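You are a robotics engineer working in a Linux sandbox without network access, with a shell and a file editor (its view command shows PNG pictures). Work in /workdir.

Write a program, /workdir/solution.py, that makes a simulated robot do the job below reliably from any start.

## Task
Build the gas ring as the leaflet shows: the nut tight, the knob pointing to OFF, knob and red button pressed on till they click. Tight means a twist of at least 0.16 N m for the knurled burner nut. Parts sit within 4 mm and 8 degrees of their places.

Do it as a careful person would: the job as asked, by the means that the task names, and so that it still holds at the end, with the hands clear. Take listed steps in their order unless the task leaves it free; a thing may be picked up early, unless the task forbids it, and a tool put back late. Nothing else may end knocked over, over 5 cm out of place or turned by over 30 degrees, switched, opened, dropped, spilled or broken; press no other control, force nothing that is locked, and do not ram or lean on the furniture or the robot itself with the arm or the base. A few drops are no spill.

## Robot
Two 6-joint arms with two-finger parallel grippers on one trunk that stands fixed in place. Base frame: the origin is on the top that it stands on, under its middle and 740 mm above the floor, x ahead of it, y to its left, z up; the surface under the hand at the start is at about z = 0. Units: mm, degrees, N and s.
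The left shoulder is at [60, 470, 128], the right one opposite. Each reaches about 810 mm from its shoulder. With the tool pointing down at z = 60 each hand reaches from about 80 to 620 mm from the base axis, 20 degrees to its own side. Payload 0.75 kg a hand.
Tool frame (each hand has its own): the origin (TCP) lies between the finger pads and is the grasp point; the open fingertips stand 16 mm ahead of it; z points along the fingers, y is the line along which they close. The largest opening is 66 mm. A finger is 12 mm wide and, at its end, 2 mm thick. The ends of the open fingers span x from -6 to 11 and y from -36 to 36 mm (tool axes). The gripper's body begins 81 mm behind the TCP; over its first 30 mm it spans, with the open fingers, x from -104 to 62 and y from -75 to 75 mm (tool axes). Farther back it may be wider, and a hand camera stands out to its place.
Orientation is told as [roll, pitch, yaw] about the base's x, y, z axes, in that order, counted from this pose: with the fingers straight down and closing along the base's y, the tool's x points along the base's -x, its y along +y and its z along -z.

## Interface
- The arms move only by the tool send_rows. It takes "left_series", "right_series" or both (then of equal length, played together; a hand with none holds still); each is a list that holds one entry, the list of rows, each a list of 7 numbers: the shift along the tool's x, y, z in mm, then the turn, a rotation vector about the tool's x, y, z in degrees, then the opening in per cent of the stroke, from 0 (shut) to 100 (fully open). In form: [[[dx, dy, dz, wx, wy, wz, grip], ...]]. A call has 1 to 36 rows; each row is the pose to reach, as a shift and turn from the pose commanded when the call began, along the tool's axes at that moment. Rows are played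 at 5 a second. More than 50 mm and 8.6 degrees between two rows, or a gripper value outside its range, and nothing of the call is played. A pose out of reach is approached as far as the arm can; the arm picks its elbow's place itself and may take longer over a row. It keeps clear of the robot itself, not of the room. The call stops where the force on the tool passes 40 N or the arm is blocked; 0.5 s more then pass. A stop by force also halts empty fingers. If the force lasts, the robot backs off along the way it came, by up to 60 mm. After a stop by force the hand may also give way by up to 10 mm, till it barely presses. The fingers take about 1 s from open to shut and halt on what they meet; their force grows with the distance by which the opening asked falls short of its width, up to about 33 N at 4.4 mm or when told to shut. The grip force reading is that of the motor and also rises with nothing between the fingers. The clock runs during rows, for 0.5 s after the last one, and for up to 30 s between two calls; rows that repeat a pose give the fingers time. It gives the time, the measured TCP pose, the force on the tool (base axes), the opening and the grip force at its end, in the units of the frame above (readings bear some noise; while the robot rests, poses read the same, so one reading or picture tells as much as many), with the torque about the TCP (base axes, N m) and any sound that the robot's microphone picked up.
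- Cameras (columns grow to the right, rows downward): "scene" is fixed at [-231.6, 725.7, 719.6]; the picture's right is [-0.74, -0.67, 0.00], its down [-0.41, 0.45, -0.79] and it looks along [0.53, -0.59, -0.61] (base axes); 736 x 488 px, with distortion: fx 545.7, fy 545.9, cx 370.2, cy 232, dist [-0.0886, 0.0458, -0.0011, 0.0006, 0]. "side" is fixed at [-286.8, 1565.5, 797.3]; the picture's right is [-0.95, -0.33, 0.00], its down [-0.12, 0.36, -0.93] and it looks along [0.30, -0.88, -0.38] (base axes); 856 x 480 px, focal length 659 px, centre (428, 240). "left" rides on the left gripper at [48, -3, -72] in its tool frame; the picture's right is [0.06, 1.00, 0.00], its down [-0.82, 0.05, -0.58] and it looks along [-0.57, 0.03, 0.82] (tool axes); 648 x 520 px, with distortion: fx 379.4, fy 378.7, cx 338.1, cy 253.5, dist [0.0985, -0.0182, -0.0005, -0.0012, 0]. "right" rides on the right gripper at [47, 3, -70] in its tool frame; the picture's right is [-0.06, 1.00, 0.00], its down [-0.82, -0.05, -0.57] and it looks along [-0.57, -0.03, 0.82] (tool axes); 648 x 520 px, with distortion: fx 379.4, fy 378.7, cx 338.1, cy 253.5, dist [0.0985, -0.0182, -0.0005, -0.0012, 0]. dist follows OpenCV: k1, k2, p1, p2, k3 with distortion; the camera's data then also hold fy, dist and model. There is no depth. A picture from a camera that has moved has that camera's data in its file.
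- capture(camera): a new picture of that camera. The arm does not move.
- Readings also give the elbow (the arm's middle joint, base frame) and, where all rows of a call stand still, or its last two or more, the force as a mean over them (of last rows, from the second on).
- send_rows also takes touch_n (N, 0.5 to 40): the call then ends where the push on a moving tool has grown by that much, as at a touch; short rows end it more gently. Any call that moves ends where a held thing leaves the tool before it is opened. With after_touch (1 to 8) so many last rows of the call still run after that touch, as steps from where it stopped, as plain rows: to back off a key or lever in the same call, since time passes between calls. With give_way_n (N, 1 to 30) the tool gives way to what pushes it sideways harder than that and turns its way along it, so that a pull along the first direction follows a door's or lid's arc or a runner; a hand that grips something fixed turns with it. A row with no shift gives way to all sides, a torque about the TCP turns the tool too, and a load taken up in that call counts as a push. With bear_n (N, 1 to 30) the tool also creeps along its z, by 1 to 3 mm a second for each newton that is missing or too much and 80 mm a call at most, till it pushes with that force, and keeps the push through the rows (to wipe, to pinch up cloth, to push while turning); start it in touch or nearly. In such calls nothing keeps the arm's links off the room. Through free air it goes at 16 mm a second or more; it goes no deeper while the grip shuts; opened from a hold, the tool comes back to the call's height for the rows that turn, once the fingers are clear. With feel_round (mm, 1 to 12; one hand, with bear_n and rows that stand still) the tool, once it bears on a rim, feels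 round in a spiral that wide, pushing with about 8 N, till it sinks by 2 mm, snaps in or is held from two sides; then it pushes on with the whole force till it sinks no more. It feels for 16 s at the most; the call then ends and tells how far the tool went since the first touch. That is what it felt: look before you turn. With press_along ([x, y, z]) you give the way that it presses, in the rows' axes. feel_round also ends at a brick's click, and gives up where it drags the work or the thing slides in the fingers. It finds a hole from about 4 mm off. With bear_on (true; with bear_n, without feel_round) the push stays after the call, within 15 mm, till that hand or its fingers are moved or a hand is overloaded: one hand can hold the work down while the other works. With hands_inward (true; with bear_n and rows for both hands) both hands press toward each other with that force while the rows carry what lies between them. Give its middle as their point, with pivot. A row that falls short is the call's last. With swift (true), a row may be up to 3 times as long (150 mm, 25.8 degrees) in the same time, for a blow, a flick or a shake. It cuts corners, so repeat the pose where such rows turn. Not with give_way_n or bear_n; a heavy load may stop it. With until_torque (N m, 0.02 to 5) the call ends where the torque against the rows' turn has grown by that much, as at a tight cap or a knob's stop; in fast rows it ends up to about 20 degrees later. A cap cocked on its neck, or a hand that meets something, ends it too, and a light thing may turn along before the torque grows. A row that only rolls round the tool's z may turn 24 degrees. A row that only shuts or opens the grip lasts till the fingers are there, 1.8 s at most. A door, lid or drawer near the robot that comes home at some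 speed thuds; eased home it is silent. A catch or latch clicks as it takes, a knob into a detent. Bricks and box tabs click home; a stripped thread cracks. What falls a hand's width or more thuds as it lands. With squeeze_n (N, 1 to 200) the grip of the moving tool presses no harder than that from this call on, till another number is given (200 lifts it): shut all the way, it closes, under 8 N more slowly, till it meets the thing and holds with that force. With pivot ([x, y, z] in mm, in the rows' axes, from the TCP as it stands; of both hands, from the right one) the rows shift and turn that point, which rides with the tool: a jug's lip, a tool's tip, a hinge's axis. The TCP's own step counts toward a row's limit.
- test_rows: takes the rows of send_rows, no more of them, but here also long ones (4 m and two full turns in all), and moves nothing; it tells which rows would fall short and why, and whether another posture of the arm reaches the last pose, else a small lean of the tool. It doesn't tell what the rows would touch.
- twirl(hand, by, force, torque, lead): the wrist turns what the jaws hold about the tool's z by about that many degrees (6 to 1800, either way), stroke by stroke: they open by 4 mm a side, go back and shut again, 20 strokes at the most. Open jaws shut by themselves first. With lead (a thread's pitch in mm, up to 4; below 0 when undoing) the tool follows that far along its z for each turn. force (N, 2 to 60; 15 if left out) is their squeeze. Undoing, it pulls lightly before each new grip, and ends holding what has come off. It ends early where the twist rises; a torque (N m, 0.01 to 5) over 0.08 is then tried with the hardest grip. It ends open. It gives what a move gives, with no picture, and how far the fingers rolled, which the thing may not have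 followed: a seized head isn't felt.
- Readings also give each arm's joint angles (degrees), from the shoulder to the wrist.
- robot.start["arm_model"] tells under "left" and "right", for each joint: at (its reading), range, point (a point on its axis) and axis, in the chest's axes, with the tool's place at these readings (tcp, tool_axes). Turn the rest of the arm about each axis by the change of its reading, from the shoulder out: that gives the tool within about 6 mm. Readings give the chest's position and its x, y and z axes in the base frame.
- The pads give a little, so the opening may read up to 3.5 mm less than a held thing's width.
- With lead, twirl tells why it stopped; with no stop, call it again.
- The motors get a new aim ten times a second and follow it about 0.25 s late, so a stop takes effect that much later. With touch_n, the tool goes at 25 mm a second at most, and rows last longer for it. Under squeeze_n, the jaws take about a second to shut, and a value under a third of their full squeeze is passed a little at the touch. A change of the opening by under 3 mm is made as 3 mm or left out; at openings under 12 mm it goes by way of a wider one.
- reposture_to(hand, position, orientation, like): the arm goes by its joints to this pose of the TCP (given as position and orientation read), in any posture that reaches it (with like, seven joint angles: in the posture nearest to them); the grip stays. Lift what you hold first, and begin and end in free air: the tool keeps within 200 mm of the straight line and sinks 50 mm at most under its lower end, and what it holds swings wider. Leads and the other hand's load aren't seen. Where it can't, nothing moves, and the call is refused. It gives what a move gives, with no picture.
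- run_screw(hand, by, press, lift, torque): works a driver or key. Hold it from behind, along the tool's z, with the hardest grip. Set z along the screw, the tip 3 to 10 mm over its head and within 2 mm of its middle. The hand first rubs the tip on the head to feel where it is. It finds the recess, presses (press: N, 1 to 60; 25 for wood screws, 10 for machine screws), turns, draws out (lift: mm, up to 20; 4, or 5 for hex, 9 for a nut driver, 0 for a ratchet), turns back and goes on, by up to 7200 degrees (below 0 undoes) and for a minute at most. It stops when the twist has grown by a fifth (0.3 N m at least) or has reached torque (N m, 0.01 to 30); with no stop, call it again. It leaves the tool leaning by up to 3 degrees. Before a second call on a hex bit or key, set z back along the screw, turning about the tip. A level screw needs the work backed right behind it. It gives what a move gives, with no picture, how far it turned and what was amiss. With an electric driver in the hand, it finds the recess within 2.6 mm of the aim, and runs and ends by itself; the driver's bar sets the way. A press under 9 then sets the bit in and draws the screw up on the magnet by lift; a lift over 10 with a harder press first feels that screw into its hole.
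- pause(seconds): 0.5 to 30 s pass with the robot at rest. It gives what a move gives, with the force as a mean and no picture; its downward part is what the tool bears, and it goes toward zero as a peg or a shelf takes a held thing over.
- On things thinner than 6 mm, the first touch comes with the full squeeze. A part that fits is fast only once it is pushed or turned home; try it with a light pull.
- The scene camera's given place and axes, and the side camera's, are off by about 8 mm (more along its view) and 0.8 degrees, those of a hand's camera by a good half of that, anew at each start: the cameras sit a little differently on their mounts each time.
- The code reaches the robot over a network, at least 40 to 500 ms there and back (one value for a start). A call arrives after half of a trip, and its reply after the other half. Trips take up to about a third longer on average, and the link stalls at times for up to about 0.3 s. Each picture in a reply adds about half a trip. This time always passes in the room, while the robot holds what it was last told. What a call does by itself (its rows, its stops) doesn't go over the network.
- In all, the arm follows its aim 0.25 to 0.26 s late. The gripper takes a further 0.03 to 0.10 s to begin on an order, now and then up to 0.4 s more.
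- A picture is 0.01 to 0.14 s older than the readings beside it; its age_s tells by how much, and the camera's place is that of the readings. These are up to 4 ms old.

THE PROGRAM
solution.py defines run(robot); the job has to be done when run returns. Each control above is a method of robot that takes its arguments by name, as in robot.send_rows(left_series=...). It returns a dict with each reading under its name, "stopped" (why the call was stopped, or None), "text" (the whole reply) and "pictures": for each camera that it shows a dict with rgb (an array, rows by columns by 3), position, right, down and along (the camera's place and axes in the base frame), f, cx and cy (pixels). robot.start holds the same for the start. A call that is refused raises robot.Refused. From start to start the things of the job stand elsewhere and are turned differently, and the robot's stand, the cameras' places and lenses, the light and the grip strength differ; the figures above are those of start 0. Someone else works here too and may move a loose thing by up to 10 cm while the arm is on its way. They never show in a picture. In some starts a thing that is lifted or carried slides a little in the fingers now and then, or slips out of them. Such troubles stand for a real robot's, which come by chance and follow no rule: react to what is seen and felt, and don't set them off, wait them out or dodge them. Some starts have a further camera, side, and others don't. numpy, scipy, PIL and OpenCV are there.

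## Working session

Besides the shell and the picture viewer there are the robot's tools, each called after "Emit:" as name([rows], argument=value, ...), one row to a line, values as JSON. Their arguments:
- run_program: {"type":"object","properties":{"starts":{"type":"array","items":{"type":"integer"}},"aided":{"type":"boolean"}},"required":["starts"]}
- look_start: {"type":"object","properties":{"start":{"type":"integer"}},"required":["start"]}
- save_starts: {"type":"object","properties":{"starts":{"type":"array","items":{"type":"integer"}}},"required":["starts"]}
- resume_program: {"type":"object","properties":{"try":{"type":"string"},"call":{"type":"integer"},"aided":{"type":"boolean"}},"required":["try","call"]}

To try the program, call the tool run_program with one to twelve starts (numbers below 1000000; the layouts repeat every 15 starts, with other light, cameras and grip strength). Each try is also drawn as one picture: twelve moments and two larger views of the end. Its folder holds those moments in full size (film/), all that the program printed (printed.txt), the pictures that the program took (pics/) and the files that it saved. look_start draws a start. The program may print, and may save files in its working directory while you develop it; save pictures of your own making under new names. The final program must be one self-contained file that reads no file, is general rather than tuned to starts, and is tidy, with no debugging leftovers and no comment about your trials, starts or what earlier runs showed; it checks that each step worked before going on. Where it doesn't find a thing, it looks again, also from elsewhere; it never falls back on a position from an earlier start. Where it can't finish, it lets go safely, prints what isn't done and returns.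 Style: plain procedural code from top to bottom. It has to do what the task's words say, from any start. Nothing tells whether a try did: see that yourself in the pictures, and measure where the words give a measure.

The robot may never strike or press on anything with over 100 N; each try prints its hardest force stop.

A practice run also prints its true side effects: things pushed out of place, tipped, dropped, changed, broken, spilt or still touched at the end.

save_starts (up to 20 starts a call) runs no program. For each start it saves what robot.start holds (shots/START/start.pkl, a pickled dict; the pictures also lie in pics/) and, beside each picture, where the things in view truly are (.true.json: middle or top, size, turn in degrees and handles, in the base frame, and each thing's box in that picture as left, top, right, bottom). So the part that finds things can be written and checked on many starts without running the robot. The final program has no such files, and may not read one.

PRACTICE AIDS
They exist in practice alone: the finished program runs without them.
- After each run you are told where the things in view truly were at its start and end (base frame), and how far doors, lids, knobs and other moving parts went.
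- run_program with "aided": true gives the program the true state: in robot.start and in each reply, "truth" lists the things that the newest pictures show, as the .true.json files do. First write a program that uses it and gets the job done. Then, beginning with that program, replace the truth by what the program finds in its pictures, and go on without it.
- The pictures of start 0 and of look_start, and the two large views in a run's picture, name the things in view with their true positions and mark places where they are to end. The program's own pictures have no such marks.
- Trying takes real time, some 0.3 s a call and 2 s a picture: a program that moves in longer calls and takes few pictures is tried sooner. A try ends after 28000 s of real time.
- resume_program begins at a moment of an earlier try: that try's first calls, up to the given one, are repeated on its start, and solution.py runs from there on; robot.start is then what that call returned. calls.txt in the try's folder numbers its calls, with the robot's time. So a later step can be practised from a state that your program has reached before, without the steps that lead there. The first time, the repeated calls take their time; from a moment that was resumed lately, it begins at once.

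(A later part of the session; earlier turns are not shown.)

Emit:
run_program(starts=[104,105,106,7019,7020,7021,45005,45006,45007,45008,45010,45013])

```text
start 104: the program ran to its end; ended at 1536 s after 949 calls; force stops 0; side effects: none; picture: runs/044_start104/film.png
truly, at the start (base frame, mm): gas ring stand middle [302.0, 20.0, 48.0], turned -90.0 degrees; steel drip ring middle [342.0, 285.0, 21.0], turned -90.0 degrees; burner cross middle [269.0, -174.0, 18.0], turned 91.0 degrees; burner head middle [106.0, -318.0, 17.0], turned -5.0 degrees; burner head middle [464.0, -401.0, 17.0], turned 170.0 degrees; burner head middle [198.0, -298.0, 25.0], turned 57.0 degrees; burner head middle [347.0, -438.0, 17.0], turned -102.0 degrees; pan support middle [388.0, -160.0, 28.0], turned 0.0 degrees; pan support middle [388.0, -218.0, 29.0], turned 0.0 degrees; pan support middle [388.0, -276.0, 29.0], turned 0.0 degrees; pan support middle [388.0, -334.0, 29.0], turned 0.0 degrees; knurled burner nut middle [201.0, 237.0, 16.0], turned -109.0 degrees; gas knob middle [56.0, 304.0, 13.0], turned 15.0 degrees; igniter button middle [205.0, 292.0, 18.0], turned -143.0 degrees
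truly, at the end (base frame, mm): gas ring stand middle [302.0, 20.0, 48.0], turned -90.0 degrees; steel drip ring middle [329.0, 18.0, 70.0], turned -10.0 degrees; burner cross middle [329.0, 20.0, 54.0], turned 93.0 degrees; burner head middle [290.0, 18.0, 69.0], turned 94.0 degrees; burner head middle [367.0, 22.0, 69.0], turned -13.0 degrees; burner head middle [331.0, -17.0, 69.0], turned -116.0 degrees; burner head middle [327.0, 57.0, 69.0], turned 106.0 degrees; pan support middle [392.0, 83.0, 86.0], turned 45.0 degrees; pan support middle [392.0, -43.0, 86.0], turned -45.0 degrees; pan support middle [266.0, 83.0, 86.0], turned 135.0 degrees; pan support middle [266.0, -44.0, 86.0], turned -135.0 degrees; knurled burner nut middle [329.0, 20.0, 72.0], turned 100.0 degrees; gas knob middle [187.0, 20.0, 58.0], turned -91.0 degrees; igniter button middle [187.0, -33.0, 55.0], turned 57.0 degrees
Setback: the head is not where it was.
The gas ring is built.

start 105: the program ran to its end; ended at 1632 s after 930 calls; force stops 0; side effects: none; picture: runs/044_start105/film.png
truly, at the start (base frame, mm): gas ring stand middle [305.0, 4.0, 48.0], turned -91.0 degrees; steel drip ring middle [342.0, 285.0, 21.0], turned -90.0 degrees; burner cross middle [267.0, -185.0, 18.0], turned 178.0 degrees; burner head middle [184.0, -319.0, 25.0], turned 142.0 degrees; burner head middle [207.0, -422.0, 17.0], turned -15.0 degrees; burner head middle [126.0, -330.0, 17.0], turned 145.0 degrees; burner head middle [454.0, -409.0, 17.0], turned -158.0 degrees; pan support middle [388.0, -160.0, 28.0], turned 0.0 degrees; pan support middle [388.0, -218.0, 29.0], turned 0.0 degrees; pan support middle [388.0, -276.0, 29.0], turned 0.0 degrees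; pan support middle [388.0, -334.0, 29.0], turned 0.0 degrees; knurled burner nut middle [180.0, 240.0, 16.0], turned 83.0 degrees; gas knob middle [44.0, 308.0, 13.0], turned -43.0 degrees; igniter button middle [189.0, 282.0, 18.0], turned -90.0 degrees; green parts board middle [307.0, 20.0, 14.0], turned -90.0 degrees
truly, at the end (base frame, mm): gas ring stand middle [305.0, 3.0, 48.0], turned -91.0 degrees; steel drip ring middle [333.0, 4.0, 70.0], turned -11.0 degrees; burner cross middle [332.0, 3.0, 54.0], turned 91.0 degrees; burner head middle [332.0, 41.0, 69.0], turned 95.0 degrees; burner head middle [370.0, 4.0, 69.0], turned 166.0 degrees; burner head middle [294.0, 2.0, 69.0], turned -96.0 degrees; burner head middle [333.0, -35.0, 69.0], turned -70.0 degrees; pan support middle [270.0, 67.0, 86.0], turned 134.0 degrees; pan support middle [394.0, -61.0, 86.0], turned -46.0 degrees; pan support middle [268.0, -59.0, 86.0], turned -136.0 degrees; pan support middle [396.0, 65.0, 86.0], turned 44.0 degrees; knurled burner nut middle [332.0, 3.0, 72.0], turned 166.0 degrees; gas knob middle [190.0, 6.0, 58.0], turned -92.0 degrees; igniter button middle [189.0, -48.0, 55.0], turned 87.0 degrees
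Setback: the nut is not where it was.
The gas ring is built.

start 106: the program ran to its end; ended at 2095 s after 993 calls; force stops 0; side effects: none; picture: runs/044_start106/film.png
truly, at the start (base frame, mm): gas ring stand middle [318.0, 31.0, 48.0], turned -87.0 degrees; steel drip ring middle [342.0, 285.0, 21.0], turned -90.0 degrees; burner cross middle [232.0, -175.0, 18.0], turned -90.0 degrees; burner head middle [158.0, -303.0, 25.0], turned -57.0 degrees; burner head middle [308.0, -341.0, 25.0], turned -84.0 degrees; burner head middle [231.0, -401.0, 17.0], turned 16.0 degrees; burner head middle [515.0, -264.0, 17.0], turned -90.0 degrees; pan support middle [388.0, -160.0, 28.0], turned 0.0 degrees; pan support middle [388.0, -218.0, 29.0], turned 0.0 degrees; pan support middle [388.0, -276.0, 29.0], turned 0.0 degrees; pan support middle [388.0, -334.0, 29.0], turned 0.0 degrees; knurled burner nut middle [159.0, 226.0, 16.0], turned 7.0 degrees; gas knob middle [274.0, 459.0, 13.0], turned -147.0 degrees; igniter button middle [215.0, 239.0, 18.0], turned -66.0 degrees; green parts board middle [307.0, 20.0, 14.0], turned -90.0 degrees; gas ring leaflet middle [581.0, 36.0, 133.0], turned -91.0 degrees
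truly, at the end (base frame, mm): gas ring stand middle [318.0, 31.0, 48.0], turned -87.0 degrees; steel drip ring middle [346.0, 32.0, 70.0], turned -7.0 degrees; burner cross middle [345.0, 33.0, 54.0], turned -173.0 degrees; burner head middle [308.0, 29.0, 69.0], turned 158.0 degrees; burner head middle [342.0, 70.0, 69.0], turned 142.0 degrees; burner head middle [383.0, 38.0, 69.0], turned -91.0 degrees; burner head middle [350.0, -5.0, 69.0], turned 100.0 degrees; pan support middle [279.0, 92.0, 86.0], turned 138.0 degrees; pan support middle [412.0, -26.0, 86.0], turned -42.0 degrees; pan support middle [405.0, 99.0, 86.0], turned 48.0 degrees; pan support middle [286.0, -34.0, 86.0], turned -132.0 degrees; knurled burner nut middle [345.0, 33.0, 72.0], turned -74.0 degrees; gas knob middle [204.0, 25.0, 58.0], turned -89.0 degrees; igniter button middle [207.0, -29.0, 55.0], turned -63.0 degrees
Setback: the support is not seen to sit in its place.
The gas ring is built.

start 7019: the program ran to its end; ended at 1544 s after 900 calls; force stops 0; side effects: none; picture: runs/044_start7019/film.png
truly, at the start (base frame, mm): gas ring stand middle [302.0, 20.0, 48.0], turned -90.0 degrees; steel drip ring middle [342.0, 285.0, 21.0], turned -90.0 degrees; burner cross middle [269.0, -174.0, 18.0], turned 91.0 degrees; burner head middle [106.0, -318.0, 17.0], turned -5.0 degrees; burner head middle [464.0, -401.0, 17.0], turned 170.0 degrees; burner head middle [198.0, -298.0, 25.0], turned 57.0 degrees; burner head middle [347.0, -438.0, 17.0], turned -102.0 degrees; pan support middle [388.0, -160.0, 28.0], turned 0.0 degrees; pan support middle [388.0, -218.0, 29.0], turned 0.0 degrees; pan support middle [388.0, -276.0, 29.0], turned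 0.0 degrees; pan support middle [388.0, -334.0, 29.0], turned 0.0 degrees; knurled burner nut middle [201.0, 237.0, 16.0], turned -109.0 degrees; gas knob middle [56.0, 304.0, 13.0], turned 15.0 degrees; igniter button middle [205.0, 292.0, 18.0], turned -143.0 degrees; green parts board middle [307.0, 20.0, 14.0], turned -90.0 degrees; gas ring leaflet middle [580.0, 16.0, 133.0], turned -90.0 degrees
truly, at the end (base frame, mm): gas ring stand middle [302.0, 20.0, 48.0], turned -90.0 degrees; steel drip ring middle [329.0, 20.0, 70.0], turned -10.0 degrees; burner cross middle [329.0, 20.0, 54.0], turned 0.0 degrees; burner head middle [330.0, -17.0, 69.0], turned -154.0 degrees; burner head middle [367.0, 21.0, 69.0], turned 84.0 degrees; burner head middle [329.0, 59.0, 69.0], turned 27.0 degrees; burner head middle [291.0, 20.0, 69.0], turned 21.0 degrees; pan support middle [392.0, 83.0, 86.0], turned 45.0 degrees; pan support middle [392.0, -44.0, 86.0], turned -45.0 degrees; pan support middle [266.0, 83.0, 86.0], turned 135.0 degrees; pan support middle [266.0, -44.0, 86.0], turned -135.0 degrees; knurled burner nut middle [329.0, 20.0, 72.0], turned -114.0 degrees; gas knob middle [187.0, 20.0, 58.0], turned -89.0 degrees; igniter button middle [187.0, -34.0, 55.0], turned -113.0 degrees
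The gas ring is built.

start 7020: the program ran to its end; ended at 1492 s after 898 calls; force stops 0; side effects: none; picture: runs/044_start7020/film.png
truly, at the start (base frame, mm): gas ring stand middle [305.0, 4.0, 48.0], turned -91.0 degrees; steel drip ring middle [342.0, 285.0, 21.0], turned -90.0 degrees; burner cross middle [267.0, -185.0, 18.0], turned 179.0 degrees; burner head middle [184.0, -319.0, 25.0], turned 142.0 degrees; burner head middle [207.0, -422.0, 17.0], turned -15.0 degrees; burner head middle [126.0, -330.0, 17.0], turned 145.0 degrees; burner head middle [454.0, -409.0, 17.0], turned -158.0 degrees; pan support middle [388.0, -160.0, 28.0], turned 0.0 degrees; pan support middle [388.0, -218.0, 29.0], turned 0.0 degrees; pan support middle [388.0, -276.0, 29.0], turned 0.0 degrees; pan support middle [388.0, -334.0, 29.0], turned 0.0 degrees; knurled burner nut middle [180.0, 240.0, 16.0], turned 83.0 degrees; gas knob middle [44.0, 308.0, 13.0], turned -43.0 degrees; igniter button middle [189.0, 282.0, 18.0], turned -90.0 degrees; green parts board middle [307.0, 20.0, 14.0], turned -90.0 degrees
truly, at the end (base frame, mm): gas ring stand middle [305.0, 4.0, 48.0], turned -91.0 degrees; steel drip ring middle [333.0, 2.0, 70.0], turned -11.0 degrees; burner cross middle [332.0, 3.0, 54.0], turned -88.0 degrees; burner head middle [331.0, 41.0, 69.0], turned -44.0 degrees; burner head middle [333.0, -35.0, 69.0], turned 58.0 degrees; burner head middle [295.0, 2.0, 69.0], turned -91.0 degrees; burner head middle [370.0, 5.0, 69.0], turned 96.0 degrees; pan support middle [268.0, -59.0, 86.0], turned -136.0 degrees; pan support middle [394.0, -62.0, 86.0], turned -46.0 degrees; pan support middle [396.0, 65.0,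 86.0], turned 44.0 degrees; pan support middle [271.0, 68.0, 86.0], turned 134.0 degrees; knurled burner nut middle [332.0, 3.0, 72.0], turned -68.0 degrees; gas knob middle [190.0, 6.0, 58.0], turned -91.0 degrees; igniter button middle [189.0, -47.0, 55.0], turned 33.0 degrees
The gas ring is built.

start 7021: the program ran to its end; ended at 1694 s after 1084 calls; force stops 0; side effects: none; picture: runs/044_start7021/film.png
truly, at the start (base frame, mm): gas ring stand middle [318.0, 31.0, 48.0], turned -87.0 degrees; steel drip ring middle [342.0, 285.0, 21.0], turned -90.0 degrees; burner cross middle [232.0, -175.0, 18.0], turned -90.0 degrees; burner head middle [158.0, -303.0, 25.0], turned -57.0 degrees; burner head middle [308.0, -341.0, 25.0], turned -84.0 degrees; burner head middle [231.0, -401.0, 17.0], turned 16.0 degrees; burner head middle [515.0, -264.0, 17.0], turned -90.0 degrees; pan support middle [388.0, -160.0, 28.0], turned 0.0 degrees; pan support middle [388.0, -218.0, 29.0], turned 0.0 degrees; pan support middle [388.0, -276.0, 29.0], turned 0.0 degrees; pan support middle [388.0, -334.0, 29.0], turned 0.0 degrees; knurled burner nut middle [159.0, 226.0, 16.0], turned 7.0 degrees; gas knob middle [274.0, 459.0, 13.0], turned -147.0 degrees; igniter button middle [215.0, 239.0, 18.0], turned -66.0 degrees; green parts board middle [307.0, 20.0, 14.0], turned -90.0 degrees; gas ring leaflet middle [581.0, 36.0, 133.0], turned -91.0 degrees
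truly, at the end (base frame, mm): gas ring stand middle [318.0, 32.0, 48.0], turned -87.0 degrees; steel drip ring middle [346.0, 35.0, 70.0], turned -7.0 degrees; burner cross middle [345.0, 33.0, 54.0], turned -174.0 degrees; burner head middle [383.0, 37.0, 69.0], turned 157.0 degrees; burner head middle [349.0, -4.0, 69.0], turned 140.0 degrees; burner head middle [341.0, 71.0, 69.0], turned -58.0 degrees; burner head middle [308.0, 29.0, 69.0], turned 134.0 degrees; pan support middle [412.0, -27.0, 86.0], turned -42.0 degrees; pan support middle [405.0, 100.0, 86.0], turned 48.0 degrees; pan support middle [279.0, 93.0, 86.0], turned 138.0 degrees; pan support middle [285.0, -33.0, 86.0], turned -132.0 degrees; knurled burner nut middle [345.0, 33.0, 72.0], turned 60.0 degrees; gas knob middle [203.0, 25.0, 58.0], turned -86.0 degrees; igniter button middle [206.0, -28.0, 55.0], turned -54.0 degrees
Setback: the head is not where it was.
Setback: the head or its place cannot be made out.
Setback: the head is not seen to sit in its place.
The gas ring is built.

start 45005: the program ran to its end; ended at 1804 s after 1109 calls; force stops 0; side effects: none; picture: runs/044_start45005/film.png
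truly, at the start (base frame, mm): gas ring stand middle [302.0, 20.0, 48.0], turned -90.0 degrees; steel drip ring middle [342.0, 285.0, 21.0], turned -90.0 degrees; burner cross middle [348.0, -425.0, 14.0], turned 166.0 degrees; burner head middle [238.0, -262.0, 25.0], turned 124.0 degrees; burner head middle [134.0, -157.0, 15.0], turned 91.0 degrees; burner head middle [115.0, -323.0, 17.0], turned 147.0 degrees; burner head middle [236.0, -190.0, 25.0], turned -94.0 degrees; pan support middle [388.0, -160.0, 28.0], turned 0.0 degrees; pan support middle [388.0, -218.0, 29.0], turned 0.0 degrees; pan support middle [388.0, -276.0, 29.0], turned 0.0 degrees; pan support middle [388.0, -334.0, 29.0], turned 0.0 degrees; knurled burner nut middle [197.0, 268.0, 16.0], turned 151.0 degrees; gas knob middle [206.0, 458.0, 13.0], turned -159.0 degrees; igniter button middle [299.0, 151.0, 18.0], turned 103.0 degrees; green parts board middle [307.0, 20.0, 14.0], turned -90.0 degrees; gas ring leaflet middle [570.0, -8.0, 133.0], turned -90.0 degrees
truly, at the end (base frame, mm): gas ring stand middle [302.0, 20.0, 48.0], turned -90.0 degrees; steel drip ring middle [329.0, 20.0, 70.0], turned -36.0 degrees; burner cross middle [329.0, 20.0, 54.0], turned -87.0 degrees; burner head middle [292.0, 18.0, 69.0], turned -23.0 degrees; burner head middle [328.0, 57.0, 69.0], turned 77.0 degrees; burner head middle [331.0, -17.0, 69.0], turned -9.0 degrees; burner head middle [367.0, 23.0, 69.0], turned -159.0 degrees; pan support middle [392.0, 83.0, 86.0], turned 45.0 degrees; pan support middle [393.0, -43.0, 86.0], turned -45.0 degrees; pan support middle [266.0, -43.0, 86.0], turned -135.0 degrees; pan support middle [265.0, 83.0, 86.0], turned 135.0 degrees; knurled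 burner nut middle [329.0, 20.0, 72.0], turned -129.0 degrees; gas knob middle [187.0, 20.0, 58.0], turned -90.0 degrees; igniter button middle [187.0, -33.0, 55.0], turned -149.0 degrees
Setback: the drip ring has slipped out of the fingers.
Setback: the head cannot be lined up with its place.
Setback: the support has slipped out of the fingers.
Setback: the knob cannot be passed to the right hand.
The gas ring is built.

start 45006: the program ran to its end; ended at 1554 s after 967 calls; force stops 0; side effects: none; picture: runs/044_start45006/film.png
truly, at the start (base frame, mm): gas ring stand middle [302.0, 20.0, 48.0], turned -90.0 degrees; steel drip ring middle [342.0, 285.0, 21.0], turned -90.0 degrees; burner cross middle [232.0, -175.0, 18.0], turned -90.0 degrees; burner head middle [91.0, -258.0, 17.0], turned 32.0 degrees; burner head middle [286.0, -280.0, 25.0], turned -159.0 degrees; burner head middle [181.0, -432.0, 15.0], turned -92.0 degrees; burner head middle [319.0, -401.0, 17.0], turned 33.0 degrees; pan support middle [388.0, -160.0, 28.0], turned 0.0 degrees; pan support middle [388.0, -218.0, 29.0], turned 0.0 degrees; pan support middle [388.0, -276.0, 29.0], turned 0.0 degrees; pan support middle [388.0, -334.0, 29.0], turned 0.0 degrees; knurled burner nut middle [151.0, 249.0, 13.0], turned -50.0 degrees; gas knob middle [174.0, 326.0, 21.0], turned -145.0 degrees; igniter button middle [97.0, 147.0, 10.0], turned -150.0 degrees; green parts board middle [307.0, 20.0, 14.0], turned -90.0 degrees; gas ring leaflet middle [580.0, 20.0, 133.0], turned -90.0 degrees
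truly, at the end (base frame, mm): gas ring stand middle [302.0, 20.0, 48.0], turned -90.0 degrees; steel drip ring middle [329.0, 19.0, 70.0], turned -10.0 degrees; burner cross middle [329.0, 20.0, 54.0], turned 1.0 degrees; burner head middle [330.0, -18.0, 69.0], turned -49.0 degrees; burner head middle [329.0, 58.0, 69.0], turned -171.0 degrees; burner head middle [291.0, 19.0, 69.0], turned -72.0 degrees; burner head middle [367.0, 20.0, 69.0], turned -28.0 degrees; pan support middle [392.0, 84.0, 86.0], turned 45.0 degrees; pan support middle [392.0, -43.0, 86.0], turned -45.0 degrees; pan support middle [266.0, 84.0, 86.0], turned 135.0 degrees; pan support middle [266.0, -43.0, 86.0], turned -135.0 degrees; knurled burner nut middle [329.0, 20.0, 72.0], turned 137.0 degrees; gas knob middle [187.0, 20.0, 58.0], turned -88.0 degrees; igniter button middle [187.0, -33.0, 55.0], turned -151.0 degrees
Setback: the head cannot be passed to the left hand.
The gas ring is built.

start 45007: the program ran to its end; ended at 1604 s after 970 calls; force stops 0; side effects: none; picture: runs/044_start45007/film.png
truly, at the start (base frame, mm): gas ring stand middle [304.0, 41.0, 48.0], turned -96.0 degrees; steel drip ring middle [342.0, 285.0, 21.0], turned -90.0 degrees; burner cross middle [161.0, -174.0, 18.0], turned -100.0 degrees; burner head middle [147.0, -280.0, 17.0], turned -30.0 degrees; burner head middle [468.0, -319.0, 17.0], turned -83.0 degrees; burner head middle [163.0, -333.0, 25.0], turned -96.0 degrees; burner head middle [327.0, -436.0, 17.0], turned -137.0 degrees; pan support middle [388.0, -160.0, 28.0], turned 0.0 degrees; pan support middle [388.0, -218.0, 29.0], turned 0.0 degrees; pan support middle [388.0, -276.0, 29.0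], turned 0.0 degrees; pan support middle [388.0, -334.0, 29.0], turned 0.0 degrees; knurled burner nut middle [179.0, 203.0, 16.0], turned 157.0 degrees; gas knob middle [-4.0, 312.0, 13.0], turned 31.0 degrees; igniter button middle [136.0, 249.0, 9.0], turned 89.0 degrees; green parts board middle [307.0, 20.0, 14.0], turned -90.0 degrees; gas ring leaflet middle [577.0, 0.0, 133.0], turned -88.0 degrees
truly, at the end (base frame, mm): gas ring stand middle [304.0, 40.0, 48.0], turned -97.0 degrees; steel drip ring middle [332.0, 37.0, 70.0], turned -6.0 degrees; burner cross middle [331.0, 37.0, 54.0], turned -94.0 degrees; burner head middle [333.0, 75.0, 69.0], turned -118.0 degrees; burner head middle [369.0, 35.0, 69.0], turned 166.0 degrees; burner head middle [293.0, 40.0, 69.0], turned 58.0 degrees; burner head middle [329.0, -1.0, 69.0], turned -46.0 degrees; pan support middle [401.0, 92.0, 86.0], turned 38.0 degrees; pan support middle [261.0, -19.0, 86.0], turned -142.0 degrees; pan support middle [276.0, 107.0, 86.0], turned 128.0 degrees; pan support middle [387.0, -33.0, 86.0], turned -52.0 degrees; knurled burner nut middle [331.0, 37.0, 72.0], turned 170.0 degrees; gas knob middle [190.0, 54.0, 58.0], turned -97.0 degrees; igniter button middle [184.0, 0.0, 55.0], turned 42.0 degrees
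The gas ring is built.

start 45008: the program ran to its end; ended at 1466 s after 952 calls; force stops 0; side effects: none; picture: runs/044_start45008/film.png
truly, at the start (base frame, mm): gas ring stand middle [302.0, 20.0, 48.0], turned -90.0 degrees; steel drip ring middle [342.0, 285.0, 21.0], turned -90.0 degrees; burner cross middle [161.0, -197.0, 18.0], turned 48.0 degrees; burner head middle [126.0, -313.0, 17.0], turned -40.0 degrees; burner head middle [291.0, -379.0, 25.0], turned 51.0 degrees; burner head middle [203.0, -360.0, 25.0], turned 160.0 degrees; burner head middle [285.0, -212.0, 25.0], turned -151.0 degrees; pan support middle [388.0, -160.0, 28.0], turned 0.0 degrees; pan support middle [388.0, -218.0, 29.0], turned 0.0 degrees; pan support middle [388.0, -276.0, 29.0], turned 0.0 degrees; pan support middle [388.0, -334.0, 29.0], turned 0.0 degrees; knurled burner nut middle [148.0, 237.0, 13.0], turned 95.0 degrees; gas knob middle [147.0, 295.0, 18.0], turned -126.0 degrees; igniter button middle [197.0, 266.0, 18.0], turned -120.0 degrees; green parts board middle [307.0, 20.0, 14.0], turned -90.0 degrees
truly, at the end (base frame, mm): gas ring stand middle [302.0, 20.0, 48.0], turned -90.0 degrees; steel drip ring middle [330.0, 20.0, 70.0], turned 144.0 degrees; burner cross middle [329.0, 20.0, 54.0], turned 2.0 degrees; burner head middle [331.0, -18.0, 69.0], turned -13.0 degrees; burner head middle [328.0, 58.0, 69.0], turned 42.0 degrees; burner head middle [367.0, 22.0, 69.0], turned 35.0 degrees; burner head middle [292.0, 18.0, 69.0], turned -86.0 degrees; pan support middle [266.0, -43.0, 86.0], turned -135.0 degrees; pan support middle [392.0, -43.0, 86.0], turned -45.0 degrees; pan support middle [392.0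, 83.0, 86.0], turned 45.0 degrees; pan support middle [266.0, 83.0, 86.0], turned 135.0 degrees; knurled burner nut middle [329.0, 20.0, 72.0], turned -169.0 degrees; gas knob middle [187.0, 20.0, 58.0], turned -90.0 degrees; igniter button middle [187.0, -34.0, 55.0], turned -42.0 degrees
Setback: the head is not where it was.
The gas ring is built.

start 45010: the program ran to its end; ended at 1559 s after 961 calls; force stops 0; side effects: none; picture: runs/044_start45010/film.png
truly, at the start (base frame, mm): gas ring stand middle [290.0, 46.0, 48.0], turned -95.0 degrees; steel drip ring middle [342.0, 285.0, 21.0], turned -90.0 degrees; burner cross middle [149.0, -166.0, 17.0], turned 14.0 degrees; burner head middle [228.0, -369.0, 25.0], turned -1.0 degrees; burner head middle [303.0, -418.0, 17.0], turned -18.0 degrees; burner head middle [177.0, -372.0, 25.0], turned 13.0 degrees; burner head middle [456.0, -422.0, 17.0], turned -2.0 degrees; pan support middle [388.0, -160.0, 28.0], turned 0.0 degrees; pan support middle [388.0, -218.0, 29.0], turned 0.0 degrees; pan support middle [388.0, -276.0, 29.0], turned 0.0 degrees; pan support middle [388.0, -334.0, 29.0], turned 0.0 degrees; knurled burner nut middle [189.0, 210.0, 16.0], turned -90.0 degrees; gas knob middle [190.0, 450.0, 13.0], turned 163.0 degrees; igniter button middle [216.0, 263.0, 18.0], turned -96.0 degrees; green parts board middle [307.0, 20.0, 14.0], turned -90.0 degrees; gas ring leaflet middle [580.0, 105.0, 133.0], turned -90.0 degrees
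truly, at the end (base frame, mm): gas ring stand middle [290.0, 46.0, 48.0], turned -95.0 degrees; steel drip ring middle [317.0, 44.0, 70.0], turned -15.0 degrees; burner cross middle [317.0, 44.0, 54.0], turned -94.0 degrees; burner head middle [279.0, 47.0, 69.0], turned -114.0 degrees; burner head middle [320.0, 82.0, 69.0], turned -13.0 degrees; burner head middle [314.0, 6.0, 69.0], turned -110.0 degrees; burner head middle [354.0, 41.0, 69.0], turned 75.0 degrees; pan support middle [375.0, -24.0, 86.0], turned -50.0 degrees; pan support middle [249.0, -14.0, 86.0], turned -140.0 degrees; pan support middle [260.0, 113.0, 86.0], turned 130.0 degrees; pan support middle [385.0, 102.0, 86.0], turned 40.0 degrees; knurled burner nut middle [317.0, 44.0, 72.0], turned -72.0 degrees; gas knob middle [176.0, 56.0, 58.0], turned -96.0 degrees; igniter button middle [171.0, 2.0, 55.0], turned 72.0 degrees
Setback: the head is not where it was.
The gas ring is built.

start 45013: the program ran to its end; ended at 1769 s after 993 calls; force stops 0; side effects: none; picture: runs/044_start45013/film.png
truly, at the start (base frame, mm): gas ring stand middle [253.0, 36.0, 48.0], turned -93.0 degrees; steel drip ring middle [342.0, 285.0, 21.0], turned -90.0 degrees; burner cross middle [191.0, -177.0, 18.0], turned 145.0 degrees; burner head middle [146.0, -292.0, 17.0], turned -131.0 degrees; burner head middle [459.0, -405.0, 17.0], turned 44.0 degrees; burner head middle [228.0, -401.0, 17.0], turned 60.0 degrees; burner head middle [297.0, -185.0, 25.0], turned -141.0 degrees; pan support middle [388.0, -160.0, 28.0], turned 0.0 degrees; pan support middle [388.0, -218.0, 29.0], turned 0.0 degrees; pan support middle [388.0, -276.0, 29.0], turned 0.0 degrees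; pan support middle [388.0, -334.0, 29.0], turned 0.0 degrees; knurled burner nut middle [187.0, 219.0, 16.0], turned 3.0 degrees; gas knob middle [188.0, 397.0, 21.0], turned -6.0 degrees; igniter button middle [191.0, 263.0, 18.0], turned 172.0 degrees; green parts board middle [307.0, 20.0, 14.0], turned -90.0 degrees; gas ring leaflet middle [575.0, -6.0, 133.0], turned -89.0 degrees
truly, at the end (base frame, mm): gas ring stand middle [253.0, 36.0, 48.0], turned -93.0 degrees; steel drip ring middle [279.0, 34.0, 70.0], turned -1.0 degrees; burner cross middle [280.0, 34.0, 54.0], turned -2.0 degrees; burner head middle [318.0, 32.0, 69.0], turned 14.0 degrees; burner head middle [281.0, 72.0, 69.0], turned 162.0 degrees; burner head middle [243.0, 36.0, 69.0], turned -144.0 degrees; burner head middle [278.0, -4.0, 69.0], turned 146.0 degrees; pan support middle [346.0, 95.0, 86.0], turned 42.0 degrees; pan support middle [340.0, -31.0, 86.0], turned -48.0 degrees; pan support middle [214.0, -25.0, 86.0], turned -138.0 degrees; pan support middle [220.0, 101.0, 86.0], turned 132.0 degrees; knurled burner nut middle [280.0, 35.0, 72.0], turned 133.0 degrees; gas knob middle [138.0, 41.0, 58.0], turned -92.0 degrees; igniter button middle [136.0, -12.0, 55.0], turned -23.0 degrees
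Setback: the head is not where it was.
Setback: the knob cannot be passed to the right hand.
The gas ring is built.
```

```bash
cd /workdir && cmp solution.py old/solution_043.py && cmp solution.py runs/044_start45013/solution.py && echo "solution.py is the file that was tried"; cat runs/043_*/printed.txt runs/044_*/printed.txt | sort | uniq -c | sort -rn; python - <<'E'
import glob,cv2,numpy as np
ims=[]
for s in [104,105,106,7019,7020,7021,45005,45006,45007,45008,45010,45013]:
    f=sorted(glob.glob(f'/workdir/runs/044_start{s}/pics/*.png'),key=lambda p:int(p.split('/')[-1].split('_')[0]))
    im=cv2.imread(f[-2]) if len(f)>1 else cv2.imread(f'/workdir/runs/044_start{s}/film.png')[600:,:640]
    im=cv2.resize(im,(486,390)); cv2.putText(im,str(s),(8,24),0,0.8,(0,255,255),2); ims.append(im)
cv2.imwrite('/workdir/v/end044.png',np.vstack([np.hstack(ims[k:k+4]) for k in (0,4,8)]))
E
```

```text
solution.py is the file that was tried
     24 The gas ring is built.
      8 Setback: the head is not where it was.
      4 Setback: the nut is not where it was.
      4 Setback: the knob cannot be passed to the right hand.
      2 Setback: the head cannot be passed to the left hand.
      1 Setback: the support is not seen to sit in its place.
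      1 Setback: the support has slipped out of the fingers.
      1 Setback: the head or its place cannot be made out.
      1 Setback: the head is not seen to sit in its place.
      1 Setback: the head has slipped out of the fingers.
      1 Setback: the head cannot be lined up with its place.
      1 Setback: the drip ring has slipped out of the fingers.
      1 Setback: the button is not where it was.
```

View /workdir/v/end044.png

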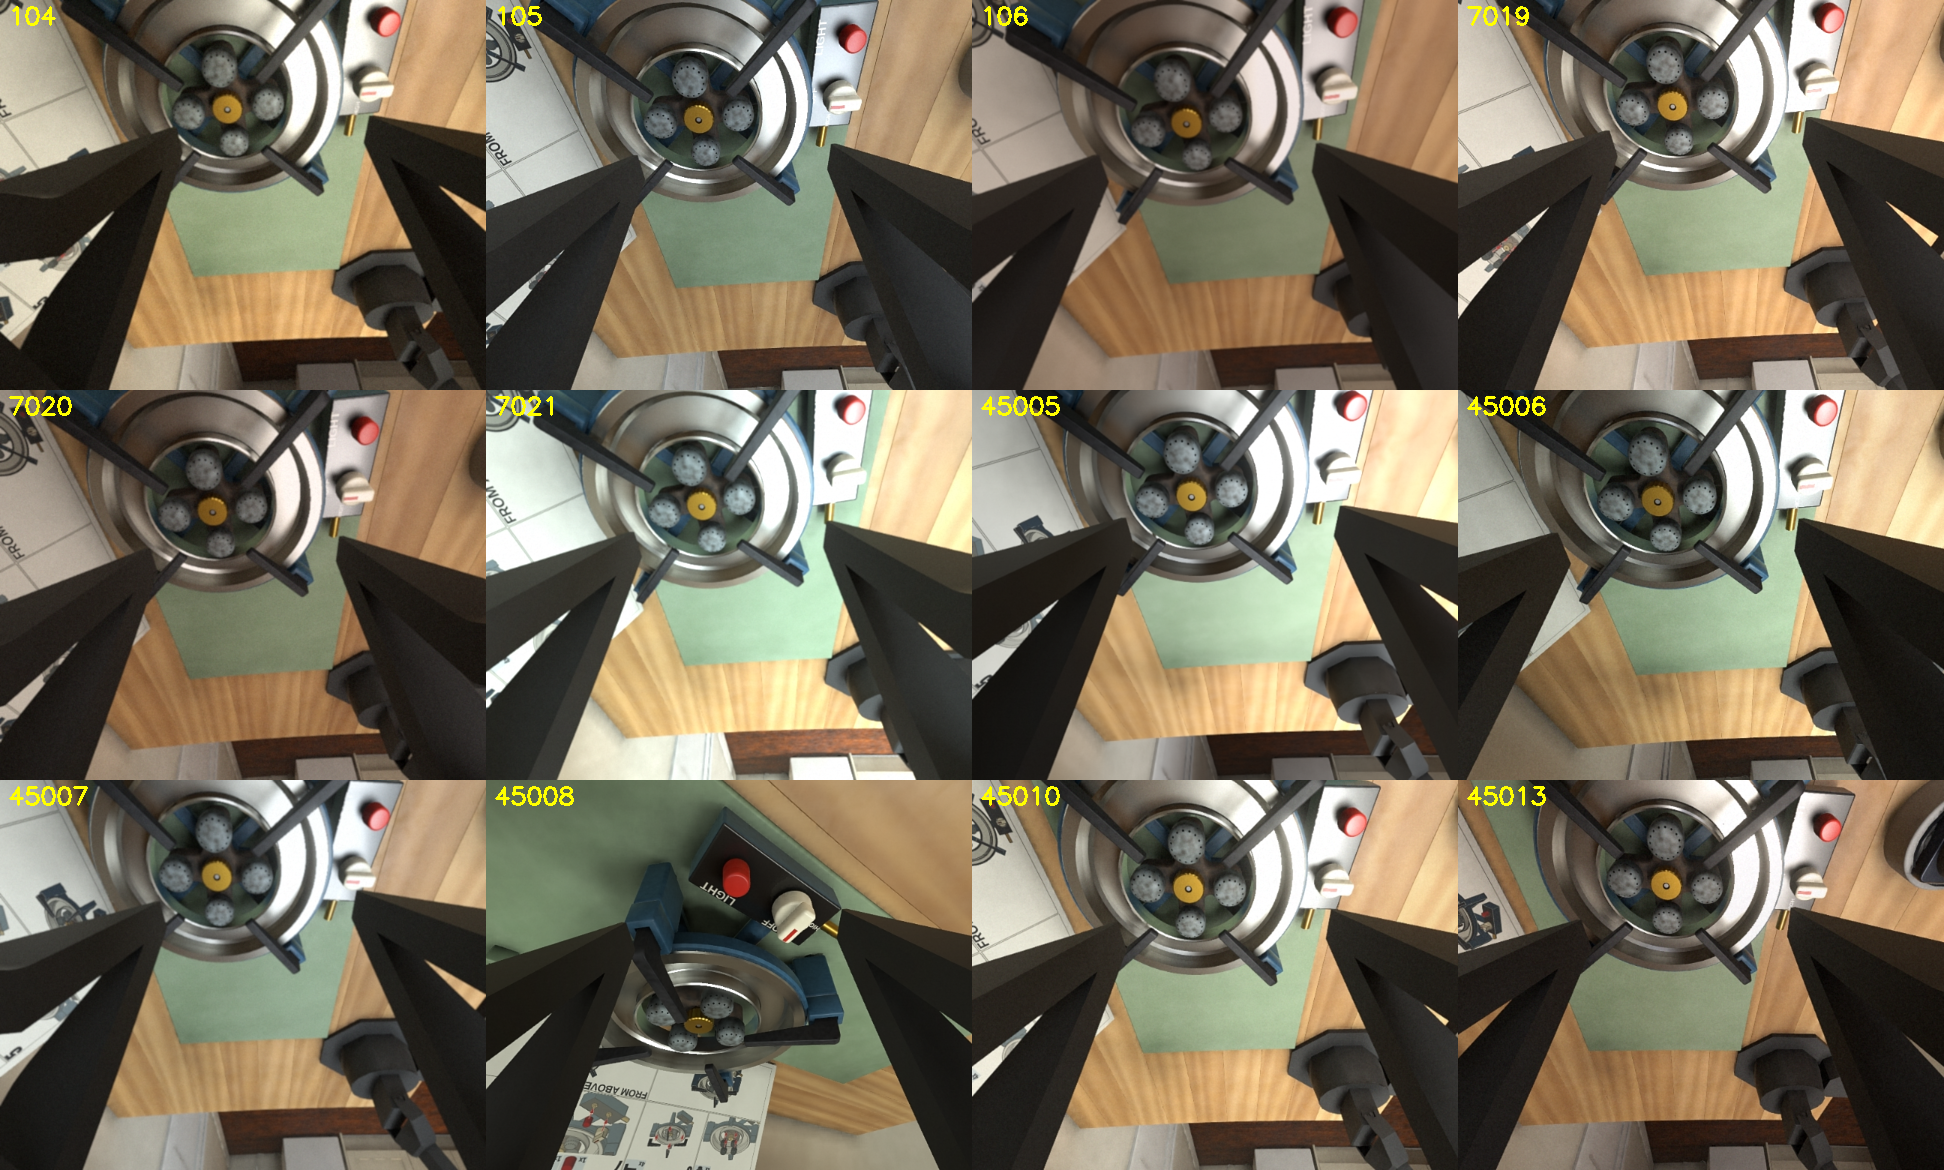

